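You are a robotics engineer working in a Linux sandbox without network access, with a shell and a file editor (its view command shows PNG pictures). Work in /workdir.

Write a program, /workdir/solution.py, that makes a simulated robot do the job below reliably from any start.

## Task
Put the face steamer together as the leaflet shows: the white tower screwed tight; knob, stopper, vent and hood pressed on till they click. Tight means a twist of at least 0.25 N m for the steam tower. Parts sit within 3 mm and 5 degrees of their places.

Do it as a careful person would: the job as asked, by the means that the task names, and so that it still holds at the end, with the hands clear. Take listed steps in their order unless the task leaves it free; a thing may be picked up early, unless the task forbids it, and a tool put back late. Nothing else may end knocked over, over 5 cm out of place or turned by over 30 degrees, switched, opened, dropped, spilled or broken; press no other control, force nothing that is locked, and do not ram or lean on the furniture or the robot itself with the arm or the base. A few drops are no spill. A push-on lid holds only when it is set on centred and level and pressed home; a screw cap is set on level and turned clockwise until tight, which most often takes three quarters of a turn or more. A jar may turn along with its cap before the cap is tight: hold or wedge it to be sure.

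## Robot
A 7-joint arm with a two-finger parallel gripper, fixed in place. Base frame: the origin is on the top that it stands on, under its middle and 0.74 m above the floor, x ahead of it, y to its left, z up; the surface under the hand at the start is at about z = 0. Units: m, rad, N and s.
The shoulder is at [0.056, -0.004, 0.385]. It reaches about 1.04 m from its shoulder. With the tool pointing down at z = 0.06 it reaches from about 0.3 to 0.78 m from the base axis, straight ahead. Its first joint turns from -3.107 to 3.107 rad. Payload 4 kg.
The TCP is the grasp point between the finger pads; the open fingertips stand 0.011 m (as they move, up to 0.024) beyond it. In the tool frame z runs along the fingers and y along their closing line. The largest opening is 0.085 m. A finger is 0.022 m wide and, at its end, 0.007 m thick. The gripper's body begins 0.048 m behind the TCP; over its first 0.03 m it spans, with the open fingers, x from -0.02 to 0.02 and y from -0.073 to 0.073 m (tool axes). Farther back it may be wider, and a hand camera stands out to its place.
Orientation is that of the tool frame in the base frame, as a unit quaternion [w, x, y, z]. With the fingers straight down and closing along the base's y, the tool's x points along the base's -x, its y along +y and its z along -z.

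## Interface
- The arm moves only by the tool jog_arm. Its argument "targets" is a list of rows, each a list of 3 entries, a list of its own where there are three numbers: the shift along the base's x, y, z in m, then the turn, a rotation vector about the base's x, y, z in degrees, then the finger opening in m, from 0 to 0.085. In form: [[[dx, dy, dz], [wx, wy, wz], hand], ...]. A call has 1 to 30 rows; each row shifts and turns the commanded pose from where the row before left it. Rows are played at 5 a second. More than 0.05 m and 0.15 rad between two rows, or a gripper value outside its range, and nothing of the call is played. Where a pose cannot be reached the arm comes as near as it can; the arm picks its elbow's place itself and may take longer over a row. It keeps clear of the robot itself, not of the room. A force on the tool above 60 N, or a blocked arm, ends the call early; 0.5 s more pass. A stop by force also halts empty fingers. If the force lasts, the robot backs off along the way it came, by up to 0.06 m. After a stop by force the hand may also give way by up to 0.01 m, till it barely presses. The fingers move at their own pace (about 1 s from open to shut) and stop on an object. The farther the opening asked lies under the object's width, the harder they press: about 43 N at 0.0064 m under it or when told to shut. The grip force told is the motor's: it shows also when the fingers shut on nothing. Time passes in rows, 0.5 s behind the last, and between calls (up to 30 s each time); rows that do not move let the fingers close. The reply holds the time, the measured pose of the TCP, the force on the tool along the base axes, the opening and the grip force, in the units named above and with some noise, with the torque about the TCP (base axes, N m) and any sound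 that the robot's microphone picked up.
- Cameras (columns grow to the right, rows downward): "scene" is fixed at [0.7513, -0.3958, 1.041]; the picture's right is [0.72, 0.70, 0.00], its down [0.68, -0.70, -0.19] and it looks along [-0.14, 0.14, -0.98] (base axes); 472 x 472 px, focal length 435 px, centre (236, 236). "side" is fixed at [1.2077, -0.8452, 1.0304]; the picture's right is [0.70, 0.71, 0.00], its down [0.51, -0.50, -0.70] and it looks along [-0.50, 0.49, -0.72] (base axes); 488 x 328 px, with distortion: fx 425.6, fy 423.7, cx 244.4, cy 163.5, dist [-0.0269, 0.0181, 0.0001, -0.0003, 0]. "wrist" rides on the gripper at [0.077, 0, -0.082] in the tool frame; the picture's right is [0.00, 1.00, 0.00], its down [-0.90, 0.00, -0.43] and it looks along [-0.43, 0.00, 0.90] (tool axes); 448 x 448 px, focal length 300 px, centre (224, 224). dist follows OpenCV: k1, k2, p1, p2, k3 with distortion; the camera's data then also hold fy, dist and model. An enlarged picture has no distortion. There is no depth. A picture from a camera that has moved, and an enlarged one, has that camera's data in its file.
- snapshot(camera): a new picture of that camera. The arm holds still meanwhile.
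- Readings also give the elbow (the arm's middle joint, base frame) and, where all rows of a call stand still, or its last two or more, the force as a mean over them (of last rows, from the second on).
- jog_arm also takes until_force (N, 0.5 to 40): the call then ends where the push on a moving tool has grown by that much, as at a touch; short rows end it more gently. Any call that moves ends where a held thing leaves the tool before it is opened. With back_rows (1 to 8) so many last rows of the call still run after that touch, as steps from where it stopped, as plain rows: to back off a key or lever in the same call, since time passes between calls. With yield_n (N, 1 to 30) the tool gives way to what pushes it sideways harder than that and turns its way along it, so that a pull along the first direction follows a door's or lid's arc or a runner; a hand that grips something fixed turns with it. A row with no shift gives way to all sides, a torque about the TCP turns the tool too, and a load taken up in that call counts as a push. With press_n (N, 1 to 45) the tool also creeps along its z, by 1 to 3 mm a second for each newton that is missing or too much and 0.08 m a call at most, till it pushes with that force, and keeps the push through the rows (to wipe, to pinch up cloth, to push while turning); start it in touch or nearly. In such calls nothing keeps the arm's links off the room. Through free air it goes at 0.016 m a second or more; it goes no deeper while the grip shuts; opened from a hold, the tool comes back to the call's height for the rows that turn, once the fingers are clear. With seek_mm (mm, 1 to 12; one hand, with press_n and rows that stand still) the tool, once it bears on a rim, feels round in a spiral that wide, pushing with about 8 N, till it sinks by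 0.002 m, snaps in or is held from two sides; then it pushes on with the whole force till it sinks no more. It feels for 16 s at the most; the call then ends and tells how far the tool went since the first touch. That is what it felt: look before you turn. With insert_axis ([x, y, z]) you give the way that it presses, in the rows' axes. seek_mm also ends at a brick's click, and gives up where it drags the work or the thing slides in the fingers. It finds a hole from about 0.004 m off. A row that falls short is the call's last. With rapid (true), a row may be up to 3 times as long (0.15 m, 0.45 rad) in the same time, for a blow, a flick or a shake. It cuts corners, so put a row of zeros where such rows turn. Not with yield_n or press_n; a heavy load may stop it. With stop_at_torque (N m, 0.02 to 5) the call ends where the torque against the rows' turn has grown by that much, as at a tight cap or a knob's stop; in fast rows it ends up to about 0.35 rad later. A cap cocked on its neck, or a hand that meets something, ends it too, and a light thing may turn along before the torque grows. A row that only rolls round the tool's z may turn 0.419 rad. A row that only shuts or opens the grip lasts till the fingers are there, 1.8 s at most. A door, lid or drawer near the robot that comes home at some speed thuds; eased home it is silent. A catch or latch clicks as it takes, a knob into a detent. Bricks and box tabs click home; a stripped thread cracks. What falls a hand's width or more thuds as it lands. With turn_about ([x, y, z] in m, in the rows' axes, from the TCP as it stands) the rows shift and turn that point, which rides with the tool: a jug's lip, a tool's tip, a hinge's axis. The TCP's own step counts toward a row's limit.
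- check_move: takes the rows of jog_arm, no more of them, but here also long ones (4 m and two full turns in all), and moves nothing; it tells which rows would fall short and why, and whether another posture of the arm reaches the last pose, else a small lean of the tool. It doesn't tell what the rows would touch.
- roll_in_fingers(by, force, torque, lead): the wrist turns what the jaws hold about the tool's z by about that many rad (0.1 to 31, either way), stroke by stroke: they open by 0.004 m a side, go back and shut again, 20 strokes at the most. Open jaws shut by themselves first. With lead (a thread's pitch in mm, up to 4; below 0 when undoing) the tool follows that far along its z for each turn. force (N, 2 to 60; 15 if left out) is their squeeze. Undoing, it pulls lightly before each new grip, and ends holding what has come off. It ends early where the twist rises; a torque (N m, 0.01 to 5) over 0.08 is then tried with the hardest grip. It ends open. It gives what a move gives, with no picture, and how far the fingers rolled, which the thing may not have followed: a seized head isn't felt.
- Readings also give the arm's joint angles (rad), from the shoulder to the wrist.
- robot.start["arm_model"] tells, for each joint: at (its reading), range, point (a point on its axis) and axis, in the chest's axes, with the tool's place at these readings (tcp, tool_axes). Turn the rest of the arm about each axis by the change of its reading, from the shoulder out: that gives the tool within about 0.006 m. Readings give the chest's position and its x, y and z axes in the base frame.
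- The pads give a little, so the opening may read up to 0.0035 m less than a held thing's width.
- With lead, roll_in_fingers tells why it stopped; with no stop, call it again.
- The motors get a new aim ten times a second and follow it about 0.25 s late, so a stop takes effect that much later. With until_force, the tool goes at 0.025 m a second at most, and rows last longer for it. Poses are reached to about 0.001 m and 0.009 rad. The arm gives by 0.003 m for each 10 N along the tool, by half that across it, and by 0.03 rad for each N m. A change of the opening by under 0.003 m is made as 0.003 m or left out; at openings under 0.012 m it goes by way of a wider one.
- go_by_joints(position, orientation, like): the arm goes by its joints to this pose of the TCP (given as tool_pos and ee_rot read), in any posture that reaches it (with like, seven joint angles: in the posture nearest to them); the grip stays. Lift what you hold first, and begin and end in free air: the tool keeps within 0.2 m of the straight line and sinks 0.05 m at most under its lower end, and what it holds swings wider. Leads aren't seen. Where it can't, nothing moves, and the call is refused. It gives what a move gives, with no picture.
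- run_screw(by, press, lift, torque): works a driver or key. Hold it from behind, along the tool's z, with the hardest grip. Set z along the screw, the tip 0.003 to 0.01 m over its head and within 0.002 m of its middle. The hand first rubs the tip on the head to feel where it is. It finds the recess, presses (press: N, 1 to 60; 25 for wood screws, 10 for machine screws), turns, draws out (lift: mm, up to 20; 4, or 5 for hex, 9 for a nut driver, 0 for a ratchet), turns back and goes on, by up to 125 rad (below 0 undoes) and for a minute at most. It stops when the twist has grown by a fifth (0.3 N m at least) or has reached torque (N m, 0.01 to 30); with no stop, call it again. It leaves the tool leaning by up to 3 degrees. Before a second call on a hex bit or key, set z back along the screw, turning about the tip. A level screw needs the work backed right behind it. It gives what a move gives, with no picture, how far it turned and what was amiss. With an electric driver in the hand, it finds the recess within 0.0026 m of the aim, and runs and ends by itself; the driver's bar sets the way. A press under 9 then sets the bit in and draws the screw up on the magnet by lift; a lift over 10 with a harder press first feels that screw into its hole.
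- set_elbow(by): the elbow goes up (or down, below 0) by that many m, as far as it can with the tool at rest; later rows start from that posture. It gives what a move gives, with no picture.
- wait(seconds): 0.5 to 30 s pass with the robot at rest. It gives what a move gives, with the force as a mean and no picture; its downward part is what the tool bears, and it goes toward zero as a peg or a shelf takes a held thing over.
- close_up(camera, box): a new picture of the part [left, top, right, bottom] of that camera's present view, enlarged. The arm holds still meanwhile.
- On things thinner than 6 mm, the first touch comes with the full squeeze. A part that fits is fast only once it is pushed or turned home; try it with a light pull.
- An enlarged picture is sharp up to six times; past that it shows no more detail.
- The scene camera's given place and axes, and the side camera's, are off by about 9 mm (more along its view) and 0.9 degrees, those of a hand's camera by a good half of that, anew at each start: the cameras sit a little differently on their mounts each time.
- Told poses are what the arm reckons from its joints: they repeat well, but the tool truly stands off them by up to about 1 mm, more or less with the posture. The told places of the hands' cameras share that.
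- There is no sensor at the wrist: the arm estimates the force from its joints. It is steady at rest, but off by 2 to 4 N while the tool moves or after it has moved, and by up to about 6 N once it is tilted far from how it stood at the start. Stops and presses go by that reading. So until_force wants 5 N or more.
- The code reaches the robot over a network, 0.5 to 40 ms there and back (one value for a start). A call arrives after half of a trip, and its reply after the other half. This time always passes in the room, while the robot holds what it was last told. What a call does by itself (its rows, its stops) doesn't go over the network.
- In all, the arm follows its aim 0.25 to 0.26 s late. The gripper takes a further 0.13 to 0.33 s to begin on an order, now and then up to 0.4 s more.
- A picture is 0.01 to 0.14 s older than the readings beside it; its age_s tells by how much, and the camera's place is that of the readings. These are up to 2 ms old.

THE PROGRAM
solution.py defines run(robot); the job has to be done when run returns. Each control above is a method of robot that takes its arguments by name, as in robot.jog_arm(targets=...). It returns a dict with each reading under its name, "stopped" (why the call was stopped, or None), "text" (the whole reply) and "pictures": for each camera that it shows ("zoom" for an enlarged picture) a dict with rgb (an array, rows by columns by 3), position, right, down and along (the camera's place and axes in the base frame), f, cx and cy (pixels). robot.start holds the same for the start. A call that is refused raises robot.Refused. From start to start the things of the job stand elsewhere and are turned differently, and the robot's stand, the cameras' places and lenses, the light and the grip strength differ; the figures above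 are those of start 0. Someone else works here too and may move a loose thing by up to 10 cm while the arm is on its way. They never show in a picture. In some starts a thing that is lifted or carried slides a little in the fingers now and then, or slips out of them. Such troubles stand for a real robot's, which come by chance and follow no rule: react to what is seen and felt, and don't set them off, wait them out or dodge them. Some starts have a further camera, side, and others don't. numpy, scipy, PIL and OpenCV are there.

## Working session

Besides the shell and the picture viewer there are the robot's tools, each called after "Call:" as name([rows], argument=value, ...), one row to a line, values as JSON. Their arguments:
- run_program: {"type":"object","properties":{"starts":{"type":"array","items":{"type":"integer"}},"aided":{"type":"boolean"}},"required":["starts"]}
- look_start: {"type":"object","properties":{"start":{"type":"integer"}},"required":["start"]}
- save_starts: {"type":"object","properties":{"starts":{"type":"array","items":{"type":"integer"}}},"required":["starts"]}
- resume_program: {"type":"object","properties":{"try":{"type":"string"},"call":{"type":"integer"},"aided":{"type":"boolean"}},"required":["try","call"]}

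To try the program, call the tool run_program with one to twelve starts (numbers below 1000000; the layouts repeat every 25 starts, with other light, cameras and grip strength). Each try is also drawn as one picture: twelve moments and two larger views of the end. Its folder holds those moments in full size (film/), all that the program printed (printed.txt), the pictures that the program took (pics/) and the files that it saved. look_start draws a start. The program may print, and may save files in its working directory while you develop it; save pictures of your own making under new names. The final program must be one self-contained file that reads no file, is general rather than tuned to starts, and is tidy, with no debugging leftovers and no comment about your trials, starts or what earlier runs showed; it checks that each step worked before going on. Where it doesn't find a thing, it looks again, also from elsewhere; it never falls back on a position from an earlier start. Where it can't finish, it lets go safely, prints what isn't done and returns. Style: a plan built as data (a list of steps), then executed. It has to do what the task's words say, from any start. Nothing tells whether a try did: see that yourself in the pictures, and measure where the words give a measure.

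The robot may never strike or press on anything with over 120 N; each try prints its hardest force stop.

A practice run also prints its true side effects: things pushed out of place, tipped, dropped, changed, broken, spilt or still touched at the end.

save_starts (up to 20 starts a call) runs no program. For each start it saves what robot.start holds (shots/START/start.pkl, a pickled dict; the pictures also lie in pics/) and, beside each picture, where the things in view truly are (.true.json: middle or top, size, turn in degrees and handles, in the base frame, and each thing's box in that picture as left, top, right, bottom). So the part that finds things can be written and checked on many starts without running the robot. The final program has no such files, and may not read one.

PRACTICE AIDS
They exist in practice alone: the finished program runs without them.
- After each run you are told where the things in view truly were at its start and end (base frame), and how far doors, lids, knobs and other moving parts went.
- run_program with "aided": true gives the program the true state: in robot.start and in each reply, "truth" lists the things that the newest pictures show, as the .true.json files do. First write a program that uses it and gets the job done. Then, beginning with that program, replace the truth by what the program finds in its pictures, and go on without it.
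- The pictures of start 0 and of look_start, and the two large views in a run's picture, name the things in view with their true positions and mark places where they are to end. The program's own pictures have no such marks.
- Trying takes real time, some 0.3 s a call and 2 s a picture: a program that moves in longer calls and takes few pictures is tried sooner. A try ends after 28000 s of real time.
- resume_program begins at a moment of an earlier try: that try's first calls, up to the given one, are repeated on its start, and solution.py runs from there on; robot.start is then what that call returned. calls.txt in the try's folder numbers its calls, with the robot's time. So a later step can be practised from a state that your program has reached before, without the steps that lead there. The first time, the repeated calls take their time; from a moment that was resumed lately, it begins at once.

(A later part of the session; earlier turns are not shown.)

```bash
cd /workdir; cat w/src/4_arm.py w/src/5_cell.py
```

```text
# ------------------------------------------------------------------------------------- the arm

def blend(start, end, step=0.04, angle=0.13):
    """Poses along the straight line from one pose to another, without the first."""
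    shift, spin = end.p - start.p, turn_between(start.R, end.R)
    count = int(max(norm(shift) / step, norm(spin) / angle)) + 1
    return [Pose(start.p + shift * t, turn(spin * t) @ start.R) for t in np.arange(1, count + 1) / count]


def sweep(start, end):
    """Poses from one set of polar numbers to another, each a row's length at most from the last."""
    shares = np.linspace(0, 1, 13)
    poses = [from_polar(start + (end - start) * t) for t in shares]
    rows = np.cumsum([0] + [1e-6 + max(norm(b.p - a.p) / 0.036, norm(turn_between(a.R, b.R)) / 0.12)
                            for a, b in zip(poses, poses[1:])])
    marks = np.linspace(0, rows[-1], int(rows[-1]) + 2)[1:]
    return [from_polar(start + (end - start) * t) for t in np.interp(marks, rows, shares)]


class Arm:
    """The robot's controls. `aim` is the commanded pose, `tool` the measured one."""

    def __init__(self, robot):
        self.robot, self.reading = robot, robot.start
        self.aim, self.grip = self.tool, min(OPEN, self.gap)
        self.mounts = {"wrist": np.zeros(6), "scene": np.zeros(6)}
        self.lenses = {name: robot.start["pictures"][name] for name in self.mounts}
        self.clicked = False

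    @property
    def tool(self):
        w, x, y, z = self.reading["ee_rot"]
        return Pose(np.array(self.reading["tool_pos"]), Rotation.from_quat([x, y, z, w]).as_matrix())

    @property
    def gap(self):
        return self.reading["finger_gap"]

    @property
    def force(self):
        return np.array(self.reading["contact_force"])

    @property
    def grip_force(self):
        return self.reading["grip_force"]

    @property
    def holding(self):
        return self.gap > max(self.grip + 0.0003, 0.0012) and self.grip_force > 1.5

    def call(self, control, **arguments):
        try:
            self.reading = getattr(self.robot, control)(**arguments)
        except self.robot.Refused as refusal:
            self.aim = self.tool
            raise Setback(f"the robot refused a move ({refusal})") from refusal
        self.clicked |= bool(re.search(r"heard:.*(click|snap)", self.reading["text"]))

    def follow(self, poses, **options):
        """Go through these poses; returns why the arm stopped early, or None."""
        poses = [pose for a, b in zip([self.aim] + poses, poses) for pose in blend(a, b, 0.049, 0.145)]
        for first in range(0, len(poses), 30):
            rows = []
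            for pose in poses[first:first + 30]:
                rows.append([(pose.p - self.aim.p).tolist(),
                             (turn_between(self.aim.R, pose.R) / DEG).tolist(), float(self.grip)])
                self.aim = pose
            self.call("jog_arm", targets=rows, **options)
            if self.reading["stopped"] or "press_n" in options:
                self.aim = self.tool
                return self.reading["stopped"]
        return None

    def move(self, poses):
        """Go through these poses in free air."""
        goal, stopped = poses[-1], self.follow(poses)
        for _ in range(3):
            miss = norm(self.tool.p - goal.p) + 0.1 * norm(turn_between(self.tool.R, goal.R))
            if miss < 0.005 and not stopped:
                return
            if stopped or miss > 0.03 or norm(self.force) > 10 or "out of reach" in self.reading["text"]:
                break
            self.aim = self.tool
            stopped = self.follow([goal])
        self.aim = self.tool
        raise Setback(f"the arm did not get where it should ({stopped or 'it fell short'})")

    def shift(self, shift, step=0.03):
        self.move(blend(self.aim, self.aim.shifted(shift), step))

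    def trim(self, goal, within=0.0007):
        """Correct the aim till the measured pose is the goal."""
        for _ in range(5):
            shift, spin = goal.p - self.tool.p, turn_between(self.tool.R, goal.R)
            if norm(shift * [1, 1, 0.7]) < within and norm(spin) < 0.015 or norm(self.force) > 10:
                break
            spin *= norm(spin) > 0.012
            self.follow([Pose(self.aim.p + 0.7 * shift, turn(spin) @ self.aim.R)])

    def feel(self, shift, force=8.0, step=0.002):
        """Move slowly till the tool meets something; returns whether it did."""
        return bool(self.follow(blend(self.aim, self.aim.shifted(shift), step), until_force=force))

    def lower(self, goal):
        """Go straight to a pose near other things, and stop at any touch."""
        if self.follow(blend(self.aim, goal, 0.012), until_force=9):
            raise Setback("the hand met something on its way down")

    def press(self, force, rows=6, **options):
        """Push straight down with this force."""
        return self.follow([self.aim] * rows, press_n=force, insert_axis=[0, 0, -1], **options)

    def set_grip(self, gap):
        self.grip = float(np.clip(gap, 0, OPEN))
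        self.follow([self.aim])

    def close_on(self, width, squeeze):
        """Close the jaws and let them settle; returns whether they hold something of this width."""
        self.set_grip(width - squeeze)
        for _ in range(4):
            gap = self.gap
            if not self.follow([self.aim] * 2) and abs(self.gap - gap) < 0.0005:
                break
        return self.holding and -0.005 < self.gap - width < 0.003

    def raise_elbow(self):
        """Bring the elbow back up if it has drifted to one side, where a wall may be."""
        wrist = self.tool.p - WRIST_TO_TCP * self.tool.R[:, 2]
        if abs((self.reading["elbow"] - SHOULDER) @ about_z(bearing(wrist))[:, 1]) > 0.1:
            self.call("set_elbow", by=0.1)

    def bodies(self, camera):
        """The corners of the parts of the robot that may stand in this camera's view."""
        tool, cube, ball = self.tool, box_surface((2, 2, 2)), 0.085 * unit(box_surface((3, 3, 3)))
        margin = 0.003 if camera == "wrist" else 0.015
        hand = [tool.out(centre + (half + margin) * cube)
                for centre, half in hand_boxes(round(self.gap / MM))]
        stand = [STAND[0] + (STAND[1] + margin) * cube]
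        if camera == "wrist":
            return hand[:9] + stand
        joints = [SHOULDER * [1, 1, 0], SHOULDER, self.reading["elbow"],
                  tool.p - WRIST_TO_TCP * tool.R[:, 2], tool.p - 0.05 * tool.R[:, 2]]
        return hand + stand + [np.vstack([a + ball, b + ball]) for a, b in zip(joints, joints[1:])]

    def look(self, camera="wrist", at=None, size=None):
        """A new picture, if asked enlarged to show a ball of this size round that point."""
        mount, gap = self.mounts[camera], self.gap if camera == "wrist" else None
        if at is None:
            return View(self.robot.snapshot(camera=camera)["pictures"][camera], mount, gap)
        whole = View(self.lenses[camera], mount)
        if camera == "wrist":
            whole.told = self.tool.times(CAMERA)
        extent = np.array(whole.rgb.shape[1::-1])
        half = np.clip(size / whole.pixel_size(at), extent.min() / 12, extent.min() / 2)
        middle = np.clip(whole.project(at), half, extent - half)
        reply = self.robot.close_up(camera=camera, box=np.r_[middle - half, middle + half].tolist())
        return View(reply["pictures"]["zoom"], mount, gap)


# ------------------------------------------------------------------------------------- planning

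# A grasp is the tool's pose in a part's frame, with the jaws' gaps on the part and on the way to it.
Grasp = namedtuple("Grasp", "tool closed opened cost")
Reach = namedtuple("Reach", "cost part grasp tool rise")
FITTING_LEANS = (0, -5, 5, -10, 10, -18, 18, -30, 30)
ANY_LEANS = FITTING_LEANS + tuple(sign * lean for lean in (45, 60, 72, 90, 110, 135, 160)
                                  for sign in (1, -1))


def grasps(name, leans, fitting=False):
    """Ways to hold a part. Each may be turned round the part's axis."""
    hold = HOLDS[name]
    for lean, depth, side, extra in itertools.product(np.multiply(leans, DEG), (0.01, 0.004),
                                                      (1, -1) if hold.offset else (1,), (0.018, 0.01)):
        inset = 0.011 * abs(np.sin(lean)) + depth * abs(np.cos(lean))
        height = (hold.fitting if fitting else hold.low) + inset if np.cos(lean) > -0.01 else hold.high - inset
        if hold.low - 0.003 <= height <= hold.high + 0.003:
            R = tool_axes(0, lean)
            tool = Pose([0, side * hold.offset, height] - R[:, 2] * (fingertip(hold.width) - depth), R)
            yield Grasp(tool, hold.width, hold.width + extra, 0.3 * (depth < 0.01) + 0.4 * (extra < 0.018))


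def pushes(gap, height):
    """Ways to set the fingertips on a part at this height."""
    for lean in np.multiply(FITTING_LEANS, DEG):
        R = tool_axes(0, lean)
        yield Grasp(Pose(UP * height - R[:, 2] * fingertip(gap), R), gap, gap, 2 * abs(lean))


def spun(pose, angle):
    """A round part's pose, turned about its own axis."""
    return Pose(pose.p, pose.R @ about_z(angle))


def spins(pose):
    """The turns about a part's axis at which the jaws close level."""
    if abs(pose.R[2, 2]) > 0.95:
        return np.arange(0, 360, 15) * DEG
    return np.arctan2(pose.R[2, 1], pose.R[2, 0]) + np.array([0, np.pi])


def strain(tool):
    """How awkward a pose is for the arm; infinite where it is out of reach."""
    joints = posture(tool)
    if joints is None:
        return np.inf
    lean = np.arccos(-tool.R[2, 2].clip(-1, 1))
    sideways = abs(tool.R[:, 2] @ about_z(bearing(tool.p))[:, 1])
    stretch = max(0, 0.55 - joints[3], joints[3] - 2.35)
    return lean + 2 * sideways + 0.12 * joints[6] ** 2 + stretch


def viewpoint(target, heading, lean, distance):
    """The tool pose whose camera looks at a point from this far."""
    R = tool_axes(bearing(target) + heading, lean)
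    return Pose(target - R @ (CAMERA.R[:, 2] * distance + CAMERA.p), R)


class Cell:
    """What is known to stand where, and moves that keep clear of it."""

    def __init__(self, arm):
        self.arm, self.things = arm, {}
        self.held = self.in_hand = None

    def others(self, *names):
        return [thing for name, thing in self.things.items() if name not in names]

    def carried(self):
        """The part in the hand, at its present pose."""
        if self.held:
            self.held.pose = self.arm.tool.times(self.in_hand)
        return self.held

    def distance(self, points, ignore=(), table=True):
        """How far each point is from the table, the robot's foot and the things, up to 4 cm."""
        column = np.maximum(norm((points - SHOULDER)[:, :2]) - 0.06, points[:, 2] - 0.46)
        distance = np.minimum(np.minimum(column, box_distance(points, *STAND)), 0.04)
        for thing in self.others(*ignore):
            near = (norm(points - thing.centre) < thing.shape.size + 0.04) | (thing.name == "leaflet")
            if near.any():
                distance[near] = np.minimum(distance[near], thing.distance(points[near]))
        return np.minimum(distance, points[:, 2]) if table else distance

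    def room(self, tool, gap, ignore=(), over=None):
        """The room to spare round the hand and the forearm; fingers right over `over` don't count."""
        joints = posture(tool)
        if joints is None:
            return -1.0
        points, on_finger = hand_skin(round(gap / MM))
        points = tool.out(points)
        hand = self.distance(points, ignore) - np.where(on_finger, 0.001, 0.006)
        if over is not None and over.tilt < 0.3:
            hand = hand[norm((points - over.pose.p)[:, :2]) > (over.shape.radius + 0.004) * (points[:, 2] > 0.02)]
        elbow = SHOULDER + about_z(joints[0]) @ about_y(joints[1]) @ UP * UPPER_ARM
        forearm = np.linspace(tool.p - WRIST_TO_TCP * tool.R[:, 2], elbow, 8)
        shell = (forearm[:, None] + 0.05 * np.vstack([np.eye(3), -np.eye(3)])).reshape(-1, 3)
        return min(hand.min(), self.distance(shell).min() - 0.01)

    def reaches(self, parts, holds, placing=False):
        """Ways to bring the hand down to any of these parts, or to set one there; cheapest first."""
        ways = [(part, grasp, spun(part.pose, angle).times(grasp.tool))
                for part in parts for grasp in holds for angle in spins(part.pose)]
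        waiting = sorted((strain(tool) + grasp.cost, index) for index, (_, grasp, tool) in enumerate(ways))
        ready = []
        for cost, index in waiting + [(np.inf, None)]:
            while ready and ready[0][0] <= cost:
                yield heapq.heappop(ready)[2]
            if cost == np.inf:
                return
            part, grasp, tool = ways[index]
            lowest = tool.out(hand_skin(round(grasp.closed / MM))[0])[:, 2].min()
            rise = 0.03 if placing else max(0.035, part.skin[:, 2].max() + 0.015 - lowest)
            ignore, over = ((part.name,), part) if placing else ((), None)
            room = self.room(tool, grasp.closed, (part.name,), over)
            for lift in np.linspace(0, rise, 4):
                if room >= 0:
                    room = min(room, self.room(tool.shifted(UP * lift), grasp.opened, ignore, over))
            if room >= 0:
                cost += 200 * max(0, 0.005 - room)
                heapq.heappush(ready, (cost, index, Reach(cost, part, grasp, tool, rise)))

    def best_reach(self, parts, holds, placing=False):
        return next(self.reaches(parts, list(holds), placing), None)

    def room_in_transit(self, tool):
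        ignore = [self.held.name] if self.held else []
        room = self.room(tool, max(self.arm.gap, self.arm.grip), ignore)
        if self.held:
            skin = tool.times(self.in_hand).out(self.held.shape.skin[::3])
            room = min(room, self.distance(skin, ignore).min())
        return room

    def above_all(self, tool):
        """This pose, raised till the hand and its load would pass over anything on the table."""
        points = hand_skin(round(min(self.arm.gap, self.arm.grip) / MM))[0]
        if self.held:
            points = np.vstack([points, self.in_hand.out(self.held.shape.skin)])
        tallest = max(SHAPES["tank"].height, SHAPES["base"].height)
        polar = to_polar(tool)
        polar[2] += max(0, tallest + 0.015 - tool.out(points)[:, 2].min())
        return from_polar(polar)

    def route(self, goal):
        """Poses that lead up, round and down to the goal, clear of everything; or None."""
        start, end = to_polar(self.arm.aim), to_polar(goal)
        ends = min(0, self.room_in_transit(self.arm.aim), self.room_in_transit(goal)) - 0.001
        lowest = [to_polar(self.above_all(tool)) for tool in (self.arm.aim, goal)]
        for wanted, radius, height in itertools.product((0.02, 0.008), (None, 0.4, 0.3, 0.55),
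                                                        np.arange(0.12, 0.4, 0.03)):
            first, last = (np.r_[polar[:2], max(polar[2], height), polar[3:]] for polar in lowest)
            detour = [np.r_[polar[0], radius, polar[2:]] for polar in (first, last) if radius]
            corners = [start, first] + detour + [last, end]
            legs = [sweep(a, b) for a, b in zip(corners, corners[1:])]
            across = (pose for leg in legs[1:-1] for pose in leg[:-1])
            if (all(self.room_in_transit(pose) >= wanted for pose in across)
                    and all(self.room_in_transit(pose) >= ends for leg in legs for pose in leg)):
                return [pose for leg in legs for pose in leg]
        return None

    def travel(self, goal):
        poses = self.route(goal)
        if poses is None:
            raise Setback("there is no clear way for the arm")
        for first in range(0, len(poses), 12):
            self.arm.move(poses[first:first + 12])
            self.arm.raise_elbow()
```

```bash
cd /workdir; cat w/src/3_vision.py w/src/3b_detect.py
```

```text
# ------------------------------------------------------------------------------------- vision

class View:
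    """A picture and its camera. `mount` holds the camera's offset from its told pose."""

    def __init__(self, picture, mount, gap=None):
        self.rgb, self.f, self.mount, self.gap = picture["rgb"], picture["f"], mount, gap
        self.middle = np.array([picture["cx"], picture["cy"]]) - 0.5
        axes = np.column_stack([picture[key] for key in ("right", "down", "along")])
        self.told = Pose(np.array(picture["position"]), Rotation.from_matrix(axes).as_matrix())
        self.tool = None if gap is None else self.told.times(CAMERA.inverse())
        self.gradients = {}

    @property
    def eye(self):
        return self.told.times(Pose(self.mount[:3], turn(self.mount[3:])))

    @cached_property
    def light(self):
        return np.log(self.rgb.astype(np.float32) + 20)

    @cached_property
    def colours(self):
        """Redness, blueness and brightness, each against the picture's usual one."""
        red, green, blue = cv2.split(cv2.GaussianBlur(self.light, (0, 0), 0.8))
        colours = np.dstack([red - green, blue - green, (red + green + blue) / 3])
        return colours - np.median(colours[:2 * len(colours) // 3], (0, 1))

    @cached_property
    def detail(self):
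        """How surely (0 to 1) each pixel lies at an edge or in a pattern."""
        band = norm(cv2.GaussianBlur(self.light, (0, 0), 1) - cv2.GaussianBlur(self.light, (0, 0), 2.5))
        return band ** 2 / (band ** 2 + max(0.03, 4 * np.median(band)) ** 2)

    def read(self, image, points):
        """An image's values where these points show; 0 outside the picture."""
        pixels = self.project(points)
        return (sample(image, pixels[..., 0], pixels[..., 1]).T * self.shows(pixels).T).T

    def uncovered(self, bodies):
        """An image that is 0 where these bodies, each given by its corners, show, and else 1."""
        image = np.ones(self.rgb.shape[:2], np.float32)
        for corners in bodies:
            corners = corners[self.eye.into(corners)[:, 2] > 0.02]
            if len(corners) > 2:
                pixels = self.project(corners).clip(-9999, 9999).astype(np.int32)
                cv2.fillConvexPoly(image, cv2.convexHull(pixels), 0)
        return image

    def project(self, points):
        local = self.eye.into(points)
        return self.middle + self.f * local[..., :2] / np.maximum(local[..., 2:], 1e-3)

    def at_height(self, pixels, height):
        """Where the rays through these pixels come down to this height."""
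        eye = self.eye
        flat = (pixels - self.middle) / self.f
        rays = np.concatenate([flat, np.ones_like(flat[..., :1])], -1) @ eye.R.T
        return eye.p + rays * (height - eye.p[2]) / np.minimum(rays[..., 2:], -1e-3)

    def shows(self, pixels, border=3):
        return ((pixels > border) & (pixels < np.array(self.rgb.shape[1::-1]) - 1 - border)).all(-1)

    def pixel_size(self, point):
        return max(self.eye.into(point)[2], 0.02) / self.f

    def blur_for(self, length, point):
        """The blur, in pixels, for matching edges to about this length at this point."""
        return 2 ** (round(2 * np.log2(max(1.0, length / self.pixel_size(point)))) / 2)

    def normals(self, points, directions):
        along = unit(self.project(points + directions * 1e-4) - self.project(points))
        return along[..., ::-1] * [-1, 1]

    def edge_strength(self, pixels, normals, blur):
        """How surely (0 to 1) and how strongly an edge with this normal passes each pixel."""
        if blur not in self.gradients:
            band = (cv2.GaussianBlur(self.light, (0, 0), blur)
                    - cv2.GaussianBlur(self.light, (0, 0), 3 * blur))
            slopes = [cv2.Sobel(band, cv2.CV_32F, *order, scale=blur / 2) for order in ((1, 0), (0, 1))]
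            self.gradients[blur] = slopes, max(0.025, 3 * np.median(np.abs(slopes[0][::3, ::3])))
        slopes, noise = self.gradients[blur]
        dx, dy = (sample(slope, pixels[..., 0], pixels[..., 1]) for slope in slopes)
        nx, ny = normals[..., :1].astype(np.float32), normals[..., 1:].astype(np.float32)
        strength = np.maximum(norm(dx * nx + dy * ny) - norm(dy * nx - dx * ny), 0) / 3 ** 0.5
        return strength ** 2 / (strength ** 2 + noise ** 2), strength

    def nearest_edges(self, pixels, normals, blur):
        """The offset along each normal to the most likely edge nearby, and a weight for it."""
        steps = np.linspace(-3, 3, 13)
        probes = pixels[:, None] + normals[:, None] * steps[:, None] * blur
        sure, strength = self.edge_strength(probes, normals[:, None], blur)
        before, here, after = strength[:, :-2], strength[:, 1:-1], strength[:, 2:]
        peak = (here >= before) & (here > after)
        best = np.arange(len(pixels)), np.argmax(peak * here * np.exp(-steps[1:-1] ** 2 / 6), 1)
        between = (before - after)[best] / np.minimum((before - 2 * here + after)[best], -1e-9) / 4
        return (steps[1:-1][best[1]] + between * peak[best]) * blur, (peak * sure[:, 1:-1])[best]

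    def in_sight(self, points, thing, others):
        """Which of a thing's points show, and what share that is of those that face the camera."""
        rays = unit(self.eye.p - points)[:, None]
        depths = np.r_[np.arange(0.0006, 0.004, 0.0008), np.arange(0.004, 2 * thing.shape.size, 0.003)]
        facing = thing.distance(points[:, None] + rays * depths[:, None]).min(1) > -0.00015
        seen = facing & self.shows(self.project(points))
        if self.tool is not None:
            seen &= ~self.behind_hand(points)
        for other in others:
            nearest = (rays[:, 0] * (other.centre - points)).sum(1)
            passing = points + rays[:, 0] * np.maximum(nearest, 0)[:, None]
            close = seen & (norm(passing - other.centre) < other.shape.size)
            if other.name not in (thing.name, "leaflet") and close.any():
                depths = np.arange(-other.shape.size, other.shape.size, 0.003)
                depths = np.maximum(nearest[close, None] + depths, 0.002)
                probes = points[close, None] + rays[close] * depths[..., None]
                seen[close] = other.distance(probes).min(1) > 0.0004
        return seen, seen.sum() / max(facing.sum(), 1)

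    def behind_hand(self, points):
        start = self.tool.into(self.eye.p)
        ray = self.tool.into(points) - start + 1e-9
        hidden = np.zeros(len(points), bool)
        for centre, half in hand_boxes(round(self.gap / MM))[:9]:
            ends = [(centre + sign * (half + 0.001) - start) / ray for sign in (-1, 1)]
            enter, leave = np.minimum(*ends).max(1), np.maximum(*ends).min(1)
            hidden |= (enter < leave) & (enter < 1) & (leave > 0)
        return hidden

    def edges(self, thing, others, count):
        """Points on a thing's visible edges, their directions, and the share not hidden or cut off."""
        step = 20 * thing.shape.size / count
        points, directions = thing.shape.outline(thing.pose.into(self.eye.p), step)
        points, directions = thing.pose.out(points), directions @ thing.pose.R.T
        seen, share = self.in_sight(points, thing, others)
        return points[seen], directions[seen], share


def freedom(shift, spin=(0, 0, 0), axes=np.eye(3)):
    """How far a fit may be expected to shift (mm) and turn (degrees) a thing along these axes."""
    return np.kron(np.eye(2), axes) * np.r_[np.multiply(shift, MM), np.multiply(spin, DEG)]


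ON_TABLE = freedom((10, 10, 0), (0, 0, 10))
COARSE, FINE = (0.002, 0.002, 0.001, 0.0005, 0.0005), (0.0005, 0.00025, 0.00025, 0.00025)


def refine(thing, views, others, free, lengths, mount_free=None):
    """Move a thing, and with mount_free the views' camera too, till its edges lie on the pictures'."""
    spread = np.zeros(6) if mount_free is None else mount_free
    total = np.zeros(12)
    for length in lengths:
        slopes, offsets, weights, blurs = [], [], [], []
        for view in views:
            points, directions, _ = view.edges(thing, others, 400)
            if len(points) < 10:
                continue
            eye, blur = view.eye, view.blur_for(length, thing.centre)
            normals = view.normals(points, directions)
            offset, weight = view.nearest_edges(view.project(points), normals, blur)
            local = eye.into(points)
            pull = np.c_[normals, -(normals * local[:, :2]).sum(1) / local[:, 2]] * view.f / local[:, 2:]
            world = pull @ eye.R.T
            slopes.append(np.c_[np.c_[world, np.cross(points - thing.centre, world)] @ free,
                                -np.c_[pull, np.cross(local, pull)] * spread])
            offsets.append(offset)
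            weights.append(weight)
            blurs.append(np.full(len(points), blur))
        if not slopes:
            return
        blur = np.concatenate(blurs)
        slope, offset = np.vstack(slopes) / blur[:, None], np.concatenate(offsets) / blur
        step = np.zeros(12)
        for _ in range(6):
            weight = 0.5 * np.concatenate(weights) / (1 + ((offset - slope @ step) / 0.7) ** 2)
            step = np.linalg.solve(slope.T @ (slope * weight[:, None]) + np.eye(12),
                                   slope.T @ (weight * offset) - total)
        total += step
        move = free @ step[:6]
        thing.pose = thing.pose.turned(move[3:], thing.centre).shifted(move[:3])
        views[0].mount += spread * step[6:]


def edge_match(thing, view, others, length=0.0005):
    """The share of a thing's visible edges that the picture shows, and how much of it is in view."""
    points, directions, share = view.edges(thing, others, 300)
    if len(points) < 10:
        return 0.0, 0.0
    blur = view.blur_for(length, thing.centre)
    offset, weight = view.nearest_edges(view.project(points), view.normals(points, directions), blur)
    return (weight * np.exp(-(offset / blur) ** 2 / 2)).mean(), share


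def best_shifts(thing, view, others, reach, step, axes=np.eye(3)[:2], count=3):
    """The shifts along two axes, within reach, at which a thing's edges match best, with scores."""
    points, directions, _ = view.edges(thing, others, 110)
    if len(points) < 10:
        return []
    shifts = level_grid(reach, reach, step)[..., :2] @ axes
    pixels = view.project(points + shifts[:, :, None])
    blur = view.blur_for(0.6 * step, thing.centre)
    sure, strength = view.edge_strength(pixels, view.normals(points, directions), blur)
    scores = ((sure + strength / (strength + 0.2)) * view.shows(pixels)).mean(-1).astype(np.float32)
    peaks = np.argwhere(scores >= cv2.dilate(scores, np.ones((5, 5))))
    peaks = sorted(map(tuple, peaks), key=lambda peak: -scores[peak])[:count]
    return [(scores[peak], shifts[peak]) for peak in peaks]



# ------------------------------------------------------------------------------------- detection

# Redness and blueness of the paints, and the tilts (degrees) at which things rest, usual one first.
PURPLE, YELLOW, TEAL, BLUE = (0.1, 0.26), (0.08, -0.36), (-0.34, -0.05), (-0.24, 0.16)
WHITE, GREY = (0.0, 0.0), (-0.015, 0.035)
Looks = namedtuple("Looks", "paint tilts")
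LOOKS = {
    "base": Looks(WHITE, (0,)),
    "hood": Looks(PURPLE, (0, 66, 180)),
    "tank": Looks(BLUE, (0, 90, 180)),
    "vent": Looks(PURPLE, (0, 97, 180)),
    "tower": Looks(PURPLE, (90, 0, 180)),
    "seal": Looks(TEAL, (0, 90)),
    "wick": Looks(YELLOW, (0, 90)),
    "knob": Looks(PURPLE, (0, 90, 180)),
    "filter": Looks(GREY, (0, 90, 115)),
    "cup": Looks(GREY, (0, 80, 180)),
    "stopper": Looks(GREY, (0, 64, 90, 180)),
}
TOWER_BAND = 0.0164  # the tower is white above this height
ROUGH = freedom((10, 10, 4), (0, 0, 10))


def like_paint(colours, paint):
    return np.exp(-(norm(colours[..., :2] - paint) / (0.12 + 0.2 * norm(paint))) ** 2)


def colour_match(thing, view, others):
    """How well (0 to 1) the picture shows a thing's paint where the thing would be."""
    skin = thing.shape.skin[::1 + len(thing.shape.skin) // 200]
    points = thing.pose.out(skin)
    seen, _ = view.in_sight(points, thing, others)
    white = (skin[:, 2] > TOWER_BAND) & (thing.name == "tower")
    shares = [like_paint(view.read(view.colours, points[seen & zone]), paint).mean()
              for zone, paint in ((white, WHITE), (~white, LOOKS[thing.name].paint))
              if (seen & zone).any()]
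    return min(shares, default=0.0)


def hints(view, name, uncovered, middle, count):
    """The places round the middle of the work where a picture most suggests a thing."""
    shape, paint = SHAPES[name], LOOKS[name].paint
    sign = like_paint(view.colours, paint).astype(np.float32)
    if paint == WHITE:
        sign *= np.clip(view.colours[..., 2] / 0.25, 0, 1) * (0.5 + view.detail)
    elif paint == GREY:
        sign *= view.detail * np.clip(0.5 - view.colours[..., 2] / 0.4, 0, 1)
    step = shape.radius / 5 + 0.001
    grid = view.at_height(view.middle, shape.centre[2]) + level_grid(0.7, 0.7, step)
    sign = cv2.GaussianBlur(view.read(sign * uncovered, grid), (0, 0), 0.7 * shape.radius / step)
    sign *= np.exp(-(norm(grid - middle) / 0.56) ** 6)
    peaks = (sign >= cv2.dilate(sign, np.ones((7, 7)))) & (sign > max(0.03, 0.25 * sign.max()))
    return grid[peaks][np.argsort(-sign[peaks])[:count]]


def resting(name, place, tilt, heading):
    """A thing that rests on the table with its middle over this place."""
    shape, R = SHAPES[name], about_z(heading) @ about_y(tilt)
    lowest = (shape.skin @ R[2]).min() if tilt else 0.0
    return Thing(name, Pose(np.r_[(place - R @ shape.centre)[:2], -lowest], R))


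def likeness(thing, view, others):
    edges, share = edge_match(thing, view, others)
    return edges * colour_match(thing, view, others) * min(1, share / 0.5)


def collides(thing, others):
    return any(other.distance(thing.skin).min() < -0.005 for other in others
               if other.name not in (thing.name, "leaflet"))


def candidates(view, name, places, tilts, others, free):
    """Poses near these places at which a picture may show a thing, with their likeness, best first."""
    size, rough = SHAPES[name].size, []
    step = np.clip(size / 12, 0.002, 0.005)
    for place, tilt in itertools.product(places, tilts):
        turns = 36 if name == "base" else 24 if 0 < tilt < 180 else 1
        for heading in np.arange(turns) * 2 * np.pi / turns:
            thing = resting(name, place, tilt * DEG, heading)
            for score, shift in best_shifts(thing, view, [], min(size, 0.06), step, count=1):
                thing.pose = thing.pose.shifted(shift)
                rough.append((score, thing))
    rough = sorted(rough, key=lambda entry: -entry[0])[:20]
    rough = [(score * colour_match(thing, view, others), thing) for score, thing in rough
             if not collides(thing, others)]
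    found = []
    for _, thing in sorted(rough, key=lambda entry: -entry[0])[:4]:
        refine(thing, [view], others, free, (step, step / 2) + COARSE[2:])
        found.append((likeness(thing, view, others), thing))
    return sorted(found, key=lambda entry: -entry[0])


def leaflet_signs(view, uncovered):
    """An image of how printed and how white each place is, and whether it can be seen."""
    pixel = view.pixel_size(view.at_height(view.middle, 0))

    def closed(image, width):
        disc = cv2.getStructuringElement(cv2.MORPH_ELLIPSE, (int(width / pixel) | 1,) * 2)
        return cv2.morphologyEx(image, cv2.MORPH_CLOSE, disc)

    white = view.colours[..., 2] - norm(view.colours[..., :2])
    paper = np.clip((closed(white, 0.035) + 0.1) / 0.15, 0, 1)
    printed = closed(cv2.GaussianBlur(view.detail, (0, 0), 1), 0.035)
    return np.dstack([printed * paper, closed(white, 0.012), uncovered]).astype(np.float32)


def best_leaflet(views, signs, origin, headings, offsets, margin):
    """Of these headings, and offsets in the leaflet's axes, the pose that looks most like the card."""
    shape, poses = SHAPES["leaflet"], []
    face = shape.on_face(np.array(list(itertools.product(np.linspace(-0.85, 0.85, 8),
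                                                         np.linspace(0.1, 0.9, 5)))))
    rim, along = shape.outline(None, 0.035)
    inward = margin * np.cross(along, unit(np.cross(*shape.FACE)))
    for R in map(about_z, headings):
        places, score = origin + offsets @ R.T, 0
        for view, image in zip(views, signs):
            card, inside, outside = (view.read(image, places[:, None] + points @ R.T)
                                     for points in (face, rim + inward, rim - inward))
            rise = np.clip((inside[..., 1] - outside[..., 1]) / 0.15, -1, 1) - 0.5 * outside[..., 0] - 0.1
            score = score + (((card[..., 0] - 0.2) * card[..., 2]).sum(1)
                             + (rise * inside[..., 2] * outside[..., 2]).sum(1))
        poses.append((score.max(), Pose(places[score.argmax()], R)))
    return max(poses, key=lambda entry: entry[0])[1]


def find_leaflet(views, signs, middle):
    """The leaflet: a white, printed card that faces the middle of the work."""
    rough = best_leaflet(views, signs, middle, np.arange(0, 360, 4) * DEG,
                         level_grid(0.45, 0.21, 0.015).reshape(-1, 3) + [0, 0.4, 0], 0.01)
    headings = np.arctan2(rough.R[1, 0], rough.R[0, 0]) + np.arange(-6, 7) * DEG
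    return Thing("leaflet", best_leaflet(views, signs, rough.p, headings,
                                         level_grid(0.024, 0.024, 0.003).reshape(-1, 3), 0.005))
```

```bash
cd /workdir; cat w/src/6_survey.py; cat w/dev/common.py w/dev/watch.py; cat w/rep.py w/say.sh w/data.py; ls runs
```

```text
# ------------------------------------------------------------------------------------- finding things

CALIBRATION_VIEWS = ((-130, 0), (-65, 0), (0, 25), (0, -10), (65, 0), (130, 0))
MOUNT_SPREAD = np.repeat([0.006, 0.012], 3)
MOVE_LIMIT = 0.13  # how far away a thing is looked for first when it has left its place


class Survey(Cell):
    """Finding the things and keeping track of them. `lost` names those whose place is not known."""

    def __init__(self, arm):
        super().__init__(arm)
        self.lost, self.seen_at = set(LOOKS), []
        self.look_alikes = {name: [] for name in LOOKS}
        self.calibrated = False

    @property
    def free(self):
        """How a fit may move a thing; till the camera is calibrated, its height is unsure too."""
        return ON_TABLE if self.calibrated else ROUGH

    def look(self, at=None, size=None):
        self.carried()
        return self.arm.look("wrist", at, size)

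    def present(self, *names):
        return self.others(*self.lost, *names)

    def loose(self):
        """The names of the things that should stand on the table, apart from the leaflet."""
        return [name for name in LOOKS if name not in SHAPES["base"].fittings
                and not (self.held and self.held.name == name) and (self.calibrated or name == "base")]

    def masks(self, name):
        """The corners of the known things, which hide the table where this one is looked for."""
        bodies = [thing.skin for thing in self.present(name)]
        if name != "base" and "base" not in self.lost:
            base = self.things["base"]
            bodies += [base.pose.out(place + fitting.skin) for place, fitting in base.shape.fittings.values()]
        return bodies

    def scan(self, thorough=()):
        """Take a picture, check the things that should show in it, and look for the others."""
        view = self.look()
        for name in [name for name in self.loose() if name in self.lost or not self.track(name, view)]:
            self.spot(name, view, name in thorough)
        return view

    def track(self, name, view):
        """Whether a picture shows a thing at its place; if it should but doesn't, the thing is lost."""
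        thing, others = self.things[name], self.present(name)
        trial = Thing(name, thing.pose)
        refine(trial, [view], others, ON_TABLE, COARSE)
        edges, share = edge_match(trial, view, others)
        edges *= colour_match(trial, view, others) > 0.35
        if share > 0.45 and norm(thing.centre - view.eye.p) < 0.42:
            if edges > 0.4:
                thing.pose = trial.pose
            elif edges < 0.27:
                self.lost.add(name)
        return share > 0.15 and edges > 0.4

    def spot(self, name, view, thorough):
        """Look for a thing in a picture, and note its pose if an enlarged picture bears it out."""
        last, looks = self.things.get(name), LOOKS[name]
        uncovered = view.uncovered(self.masks(name) + self.arm.bodies("wrist"))
        places = hints(view, name, uncovered, self.middle, {GREY: 8, WHITE: 4}.get(looks.paint, 3))
        if name not in self.lost:
            places = [place for place in places if norm((place - last.centre)[:2]) < MOVE_LIMIT]
        tilts = looks.tilts if thorough else [round(last.tilt / DEG) if last else looks.tilts[0]]
        tried, known = [], [] if thorough else self.look_alikes[name]
        for score, thing in candidates(view, name, places, tilts, self.present(name), self.free):
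            if score < (0.28 if name in self.lost else 0.42) or len(tried) > 1 + thorough:
                return
            if all(norm(thing.centre - place) > 0.008 for place in tried + known):
                tried.append(thing.centre)
                if self.confirm(thing):
                    self.things[name] = thing
                    self.lost.discard(name)
                    self.seen_at.append(thing.centre)
                    return

    def confirm(self, thing):
        """Fit a thing's pose in an enlarged picture; returns whether it is that thing."""
        view, others = self.look(thing.centre, 1.3 * thing.shape.size), self.present(thing.name)
        refine(thing, [view], others, self.free, COARSE + FINE)
        edges, share = edge_match(thing, view, others)
        if edges < 0.4 and share > 0.6:
            self.look_alikes[thing.name].append(thing.centre)
        return edges > (0.6 if LOOKS[thing.name].paint == GREY else 0.5) and share > 0.4

    def vantage(self, target, turned):
        """A pose from which the camera sees a place, best on the side given by `turned`; or None."""
        tools = [(heading, viewpoint(target, heading, lean, 0.29)) for heading, lean in itertools.product(
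            np.arange(-150, 151, 30) * DEG, np.array([0, 15, -12, -25, 30, 45, 60]) * DEG)]
        for _, tool in sorted(tools, key=lambda entry: strain(entry[1]) + 0.4 * abs(entry[0] - turned)):
            tool = self.above_all(tool)
            if self.room_in_transit(tool) > 0.02 and self.route(tool):
                return tool
        return None

    def places_for(self, name):
        """Where to look for a thing: round its last place, where the scene camera hints, everywhere."""
        last = self.things.get(name)
        if last:
            yield last.centre * [1, 1, 0]
        for _ in range(2):
            view = self.arm.look("scene")
            yield from hints(view, name, view.uncovered(self.masks(name) + self.arm.bodies("scene")), self.middle, 4)
        grid = self.middle + level_grid(0.5, 0.5, 0.1).reshape(-1, 3)
        grid = grid[(norm(grid - self.middle) < 0.55) & (self.distance(grid + UP * 0.01, table=False) > 0)]
        yield from sorted(grid, key=lambda place: norm(place - (last.centre if last else self.middle)))

    def find(self, name, rounds=((False, 0.0), (True, 1.5))):
        """A thing at its present place; it is looked for if it is lost."""
        for thorough, turned in rounds if name in self.lost else ():
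            views, thorough = [], thorough or name in self.things
            for place in self.places_for(name):
                if not any(view.shows(view.project(place), 70) and norm(view.eye.p - place) < 0.38
                           and not view.behind_hand(place[None])[0] for view in views):
                    tool = self.vantage(place, turned)
                    if tool is not None:
                        self.travel(tool)
                        views.append(self.scan([name] * thorough))
                    if name not in self.lost:
                        return self.things[name]
        if name in self.lost:
            raise Setback(f"the {name} can't be found")
        return self.things[name]

    def look_round(self):
        """Bring the hand over the middle of the work, and find the leaflet and the base from there."""
        arm, scene = self.arm, self.arm.look("scene")
        self.middle = scene.at_height(scene.middle, 0)
        shots = [(scene, arm.bodies("scene"))]
        start, end = to_polar(arm.tool), to_polar(Pose(self.middle + UP * 0.24, FINGERS_DOWN))
        twist = arm.reading["joint angles"][6]
        start[5] = twist + wrap(start[5] - twist)
        end[1], end[5] = np.clip(end[1], 0.38, 0.6), np.copysign(2.3, start[5])
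        low = start + 0.15 * (end - start)
        low[2] = min(start[2], 0.26)
        arm.move(sweep(start, low) + sweep(low, end))
        arm.raise_elbow()
        for twist in np.linspace(end[5], -end[5], 4):
            arm.move(sweep(to_polar(arm.aim), np.r_[end[:5], twist]))
            arm.raise_elbow()
            shots.append((self.scan() if "base" in self.lost else self.look(), arm.bodies("wrist")))
        shots.append((arm.look("scene"), arm.bodies("scene")))
        if "base" in self.lost:
            self.place_leaflet(shots)
        self.find("base")
        self.place_leaflet(shots)
        self.calibrate()
        for name in self.loose():
            with contextlib.suppress(Setback):
                self.find(name)
        self.place_leaflet(shots)

    def place_leaflet(self, shots):
        """Set the scene camera right by the things found so far, then find the leaflet."""
        views, things = [view for view, _ in shots], self.present("leaflet")
        shifts = [shift for thing in things for _, shift in best_shifts(thing, views[0], [], 0.045, 0.003, count=1)]
        if shifts:
            views[0].mount[:3] -= np.median(shifts, 0) @ views[0].told.R
        signs = [leaflet_signs(view, view.uncovered(bodies + [thing.skin for thing in things]))
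                 for view, bodies in shots]
        self.things["leaflet"] = find_leaflet(views, signs, self.middle)

    def calibrate(self):
        """Find how the hand's camera really sits, from pictures of the base from several sides."""
        for _ in range(4):
            base, views = self.find("base"), []
            target = base.pose.p * [1, 1, 0] + UP * 0.05
            for heading, lean in CALIBRATION_VIEWS:
                tools = (viewpoint(target, heading * DEG, (lean + more) * DEG, 0.23) for more in (0, 12, -12, 24, -24))
                tool = next((tool for tool in tools if self.room_in_transit(tool) > 0.02 and self.route(tool)), None)
                if tool is not None:
                    self.travel(tool)
                    views.append(self.look(target, 0.125))
            base.pose = Pose(target * [1, 1, 0], base.pose.R)
            refine(base, views, [], ON_TABLE, (0.004, 0.004) + COARSE + FINE, MOUNT_SPREAD)
            self.calibrated = len(views) > 2 and all(edge_match(base, view, [])[0] > 0.5 for view in views)
            if self.calibrated:
                return
            self.arm.mounts["wrist"][:] = 0
            self.lost.add("base")
        raise Setback("the hand's camera can't be calibrated")


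import pickle, time
TRUTH = {}
LOG = []
def note_truth(r):
    for t in r.get("truth", []) or []:
        TRUTH[t["name"].split()[-1]] = t
def true_thing(name):
    t = TRUTH[name]
    R = about_z(t["yaw"] * DEG)
    if name == "tower" and t["tilt"] > 45:
        R = R @ about_y(90.0 * DEG)
    return Thing(name, Pose(np.array(t["centre"]) - R @ UP * SHAPES[name].height / 2, R))
_call = Arm.call
STD = ('time_s','tool_pos','ee_rot','contact_force','wrist_torque','finger_gap','grip_force','joint','elbow','chest','stops so far')
def show(arm, tag=''):
    l = arm.reading
    print(f"{tag} t{l['time_s']} p{np.round(np.array(l['tool_pos'])*1000,1)} F{l['contact_force']} M{l['wrist_torque']} gap{l['finger_gap']} {l['grip_force']} {(l['stopped'] or '')[:50]}", [x[:60] for x in l['text'].split('\n') if not x.startswith(STD + ('stopped', 'hardest', 'mean'))] or '')
_look = Arm.look
class Spy:
    def __init__(s, robot):
        s.r = robot; s.n = 0; note_truth(robot.start)
        pics = robot.start.setdefault('pictures', {})
        for c in ('scene', 'wrist'):
            if c not in pics:
                r = robot.snapshot(camera=c); pics[c] = r['pictures'][c]; note_truth(r)
    def __getattr__(s, k):
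        v = getattr(s.r, k)
        if k in ("start", "Refused"): return v
        def f(**a):
            r = v(**a); s.n += 1; note_truth(r)
            rows = a.get('targets'); d = np.round(np.sum([x[0] for x in rows], 0) * 1000, 1) if rows else ''
            o = {x: y for x, y in a.items() if x not in ('targets', 'like', 'box')}
            extra = [x[:110] for x in r['text'].split('\n') if not x.startswith(STD)] if k not in ('snapshot', 'close_up') else ''
            with open('trace.txt', 'a') as fh:
                fh.write(f"{s.n} {k} {len(rows) if rows else ''} {d} {round(rows[-1][2],4) if rows else ''} {o or ''} | t{r.get('time_s')} p{np.round(np.array(r.get('tool_pos',0))*1000,1)} F{r.get('contact_force')} M{r.get('wrist_torque')} g{r.get('finger_gap')} {r.get('grip_force')} q{np.round(r.get('joint angles',0),2)} {extra}\n")
            return r
        return f
def look(self, *a, **k):
    v = _look(self, *a, **k)
    LOG.append(dict(n=self.robot.n, rgb=v.rgb, f=v.f, cx=v.middle[0] + .5, cy=v.middle[1] + .5, position=v.told.p, right=v.told.R[:, 0], down=v.told.R[:, 1], along=v.told.R[:, 2], gap=v.gap, mount=v.mount.copy(), truth=dict(TRUTH)))
    return v
Arm.look = look
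def overlay(view, things, others=()):
    S = 2
    im = cv2.resize(view.rgb, None, fx=S, fy=S, interpolation=cv2.INTER_CUBIC)
    for t in things:
        pts, _, _ = view.edges(t, list(others), 300)
        for u, v in view.project(pts):
            cv2.circle(im, (int((u + .5) * S * 16 - 8), int((v + .5) * S * 16 - 8)), 14, (255, 0, 0), -1, cv2.LINE_AA, 4)
    return im
def save_overlay(name, view, things, others=()):
    cv2.imwrite(name + ".jpg", overlay(view, things, others)[..., ::-1], [1, 88])

import traceback
def err(thing):
    T = TRUTH.get(thing.name)
    if not T: return 'no truth'
    return f"err{np.round((thing.centre - (UP*0 + T['centre']))[:2 if thing.name in ('base','leaflet') else 3] * 1000).astype(int)} tilt{thing.tilt / DEG:.0f}/{T['tilt']}"
def wrapm(cls, name, after=None, before=None):
    f = getattr(cls, name)
    def g(self, *a, **k):
        if before: before(self, *a, **k)
        r = f(self, *a, **k)
        if after: after(self, r, *a, **k)
        return r
    setattr(cls, name, g)
LAST = {}
_em = edge_match
def edge_match(thing, view, others, length=0.0005):
    r = _em(thing, view, others, length); LAST[thing.name] = np.round(r, 2); LAST['view'] = view; LAST['others'] = others; return r
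def say(job, *a):
    with open('say.txt', 'a') as fh: print(f"[{job.arm.robot.n}]", *a, file=fh)
def shot(job, tag, *things):
    save_overlay(f"{job.arm.robot.n:04d}_{tag}", LAST['view'], things, LAST['others'])
def a_confirm(job, r, thing, *a):
    say(job, 'confirm', thing.name, r, LAST[thing.name], err(thing)); shot(job, 'confirm_' + thing.name, thing)
wrapm(Survey, 'confirm', a_confirm)
def a_track(job, r, name, view):
    if not r and LAST[name][1] > 0.15: say(job, 'track fails', name, LAST[name], err(job.things[name]))
wrapm(Survey, 'track', a_track)
wrapm(Survey, 'place_leaflet', lambda job, r, s: say(job, 'leaflet', err(job.things['leaflet']), np.round(job.arm.mounts['scene'][:3] * 1000), (np.round(turn_between(true_thing('leaflet').pose.R, job.things['leaflet'].pose.R)[2] / DEG, 1) if 'leaflet' in TRUTH else '')))
wrapm(Survey, 'calibrate', lambda job, r: say(job, 'mount', np.round(job.arm.mounts['wrist'] * 1000, 1), LAST['base'], err(job.things['base'])))
wrapm(Survey, 'vantage', lambda job, r, t, *a: say(job, 'visit', np.round(t, 2), r is not None, sorted(job.lost)))
wrapm(Survey, 'look_round', lambda job, r: say(job, 'surveyed', job.arm.reading['time_s'], 'cpu', round(time.process_time()), [(n, err(t)) for n, t in job.things.items()]))
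def a_sight(job, r, part, *a):
    LOG[-1]['fit'] = (part.name, tuple(part.pose))
    say(job, 'sight', part.name, LAST[part.name], err(part), 'gap', job.arm.gap, job.arm.grip_force); shot(job, 'sight_' + part.name, part)
wrapm(Job, 'sight', a_sight)
wrapm(Job, 'pick', before=lambda job, r: say(job, 'PICK', r.part.name, f'cost {r.cost:.2f} lean {np.arccos(-r.grasp.tool.R[2,2])/DEG:.0f} tool {np.arccos(-r.tool.R[2,2])/DEG:.0f}', np.round(r.tool.p, 3), np.round(r.grasp.tool.p * 1000, 1), round(r.grasp.opened, 4)))
def b_hold(job): job._h = job.in_hand
def a_hold(job, r):
    d = job.in_hand.p - job._h.p; p = job.held
    say(job, 'hold', p.name, np.round(_em(p, LAST['view'], LAST['others']), 2), round(job.first_match, 2), 'slid', np.round(d * 1000, 1), np.round(turn_between(job._h.R, job.in_hand.R) / DEG, 1), err(p), f'foot {job.foot_height():.1f}', TRUTH[p.name]['foot_top_z'], job.arm.gap, job.arm.grip_force); shot(job, 'hold_' + p.name, p)
wrapm(Job, 'check_hold', a_hold, b_hold)
def a_seat(job, r, step):
    say(job, 'seat', LAST['base'], err(job.things['base'])); shot(job, 'seat_' + step.part, job.things['base'])
wrapm(Job, 'sight_seat', a_seat)
def a_on(job, r, step):
    T = TRUTH[step.part]; say(job, 'on seat', step.part, np.round(_em(r, LAST['view'], LAST['others']), 2), f'z {r.pose.p[2] * 1000:.1f} tilt {r.tilt/DEG:.1f} true', T['foot_top_z'], T['tilt'])
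wrapm(Job, 'see_on_seat', lambda job, r, step: (a_on(job, r, step), shot(job, 'on_' + step.part, r)))
wrapm(Job, 'take_in_hand', lambda job, r, p: r and say(job, 'in hand', p.name, np.round(job.in_hand.p * 1000, 1), np.round((job.first_fit.p - job.in_hand.p) * 1000, 1)))
wrapm(Job, 'put_down', lambda job, r: say(job, 'put down', np.round(job.arm.tool.p, 3)))
wrapm(Job, 'twist', lambda job, r, t: say(job, 'twist', len(t), r, job.arm.reading['wrist_torque'], np.round(job.arm.tool.p[2] * 1000, 1)))
wrapm(Job, 'back_off', before=lambda job: say(job, 'BACK OFF', sys.exc_info()[1]))
wrapm(Job, 'assemble', lambda job, r, s: say(job, 'DONE', s.part, job.arm.reading['time_s'], 'cpu', round(time.process_time())))
import sys
_run = run
def run(robot):
    try:
        _run(Spy(robot))
    except Exception:
        print(traceback.format_exc()[-900:])
    finally:
        pickle.dump(LOG, open('log.pkl', 'wb')); pickle.dump(TRUTH, open('end.pkl', 'wb'))
"""rep.py run [starts]: anomalies of a run"""
import sys, glob, re, os
run=sys.argv[1]
dirs=[f'/workdir/runs/{run}_start{s}' for s in sys.argv[2:]] or sorted(glob.glob(f'/workdir/runs/{run}_start*'))
nums=lambda t:[float(x) for x in re.findall(r'-?\d+\.?\d*',t)]
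for d in dirs:
    L=open(d+'/say.txt').read().replace('np.float64','').split('\n'); T=open(d+'/trace.txt').read().split('\n')
    out=[]; done=[]; lo={}
    for l in L:
        w=l.split()
        if len(w)<2: continue
        e=re.search(r'err\[([^\]]*)\]',l); e=max(map(abs,nums(e.group(1)))) if e else 0
        if w[1]=='DONE': done.append(f"{w[2][:4]}{w[0]}")
        elif w[1]=='BACK' and 'None' not in l: out.append(l)
        elif w[1]=='confirm' and ((w[3]=='True' and e>12) or (w[3]=='False' and e<6 and nums(l)[2]>0.4)): out.append(l)
        elif w[1]=='leaflet' and e>15: out.append(l)
        elif w[1]=='surveyed': done.append(f"survey{w[0]}")
        elif w[1]=='sight' and (e>2 or nums(l)[1]<0.42): out.append(l)
        elif w[1]=='seat' and (e>1 or nums(l)[1]<0.45): out.append(l)
        elif w[1]=='hold':
            sl=nums(l[l.index('slid'):l.index('err')] if 'err' in l else l[l.index('slid'):])[:6]
            if max(map(abs,sl))>0.05 or e>2: out.append(l)
        elif w[1]=='on' and 'true' in l:
            n=nums(l)
            if n[1]<0.5 or abs(n[3]-n[5]*1000)>3.1 or abs(n[4]-n[7])>3.5: out.append(l)
        elif w[1]=='PICK' and nums(l)[1]>2.2: out.append(l)
        elif w[1]=='put': done.append('put')
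        elif w[1]=='twist' and w[3]=='True': done.append('Mz%.2f'%nums(l)[4])
    for t in T:
        if 'seek_mm' in t: out.append(f"[{t.split()[0]}] seek")
        if 'thud' in t or 'crack' in t or 'above 60' in t or 'blocked' in t: out.append(f"[{t.split()[0]}] "+t[t.rindex('['):][:110])
    out.sort(key=lambda l:nums(l)[0])
    print('==',os.path.basename(d),' '.join(done))
    for l in out[:int(os.environ.get('N',14))]: print('  ',re.sub(' +',' ',l)[:160])
    if len(out)>int(os.environ.get('N',14)): print('   ...',len(out))
    p=open(d+'/printed.txt').read()
    if 'Traceback' in p or 'Error' in p or 'Stopped' in p: print(p[-700:])
#!/bin/bash
# usage: say.sh run start... : job log after the survey
r=$1; shift
for s in "$@"; do echo "== $s"; sed -n '/surveyed/,$p' runs/${r}_start$s/say.txt | sed 's/np.float64//g' | cut -c1-${W:-170}; cat runs/${r}_start$s/printed.txt | grep -v "in place"; done
import sys, glob, json, pickle
exec(''.join(open(p).read() for p in sorted(glob.glob('/workdir/w/src/*.py'))))
exec(open('/workdir/w/dev/common.py').read())
def load(s):
    st = pickle.load(open(f'/workdir/shots/{s}/start.pkl', 'rb')); TRUTH.clear()
    for f in glob.glob(f'/workdir/shots/{s}/pics/*.true.json'):
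        note_truth({'truth': json.load(open(f))['things']})
    return st
def logged(run):
    out = []
    for e in pickle.load(open(f'/workdir/runs/{run}/log.pkl', 'rb')):
        v = View(e, np.array(e['mount']), e['gap']); v.entry = e; out.append(v); TRUTH.update(e['truth'])
    return out
class FakeArm(Arm):
    def __init__(s, reading): s.reading = reading
001_start0
003_start0
004_start8
005_start0
006_start8
007_start8
008_start8
009_start8
010_start8
011_start8
012_start8
013_start8
014_start8
015_start8
016_start8
017_start8
018_start8
019_start8
020_start8
021_start8
022_start8
023_start8
024_start8
025_start8
026_start8
027_start8
028_start0
028_start10
028_start12
028_start16
028_start17
028_start18
028_start19
028_start2
028_start3
028_start5
028_start6
028_start8
029_start0
029_start10
029_start2
029_start8
030_start0
030_start8
031_start1
031_start10
031_start2
031_start3
031_start5
031_start8
```

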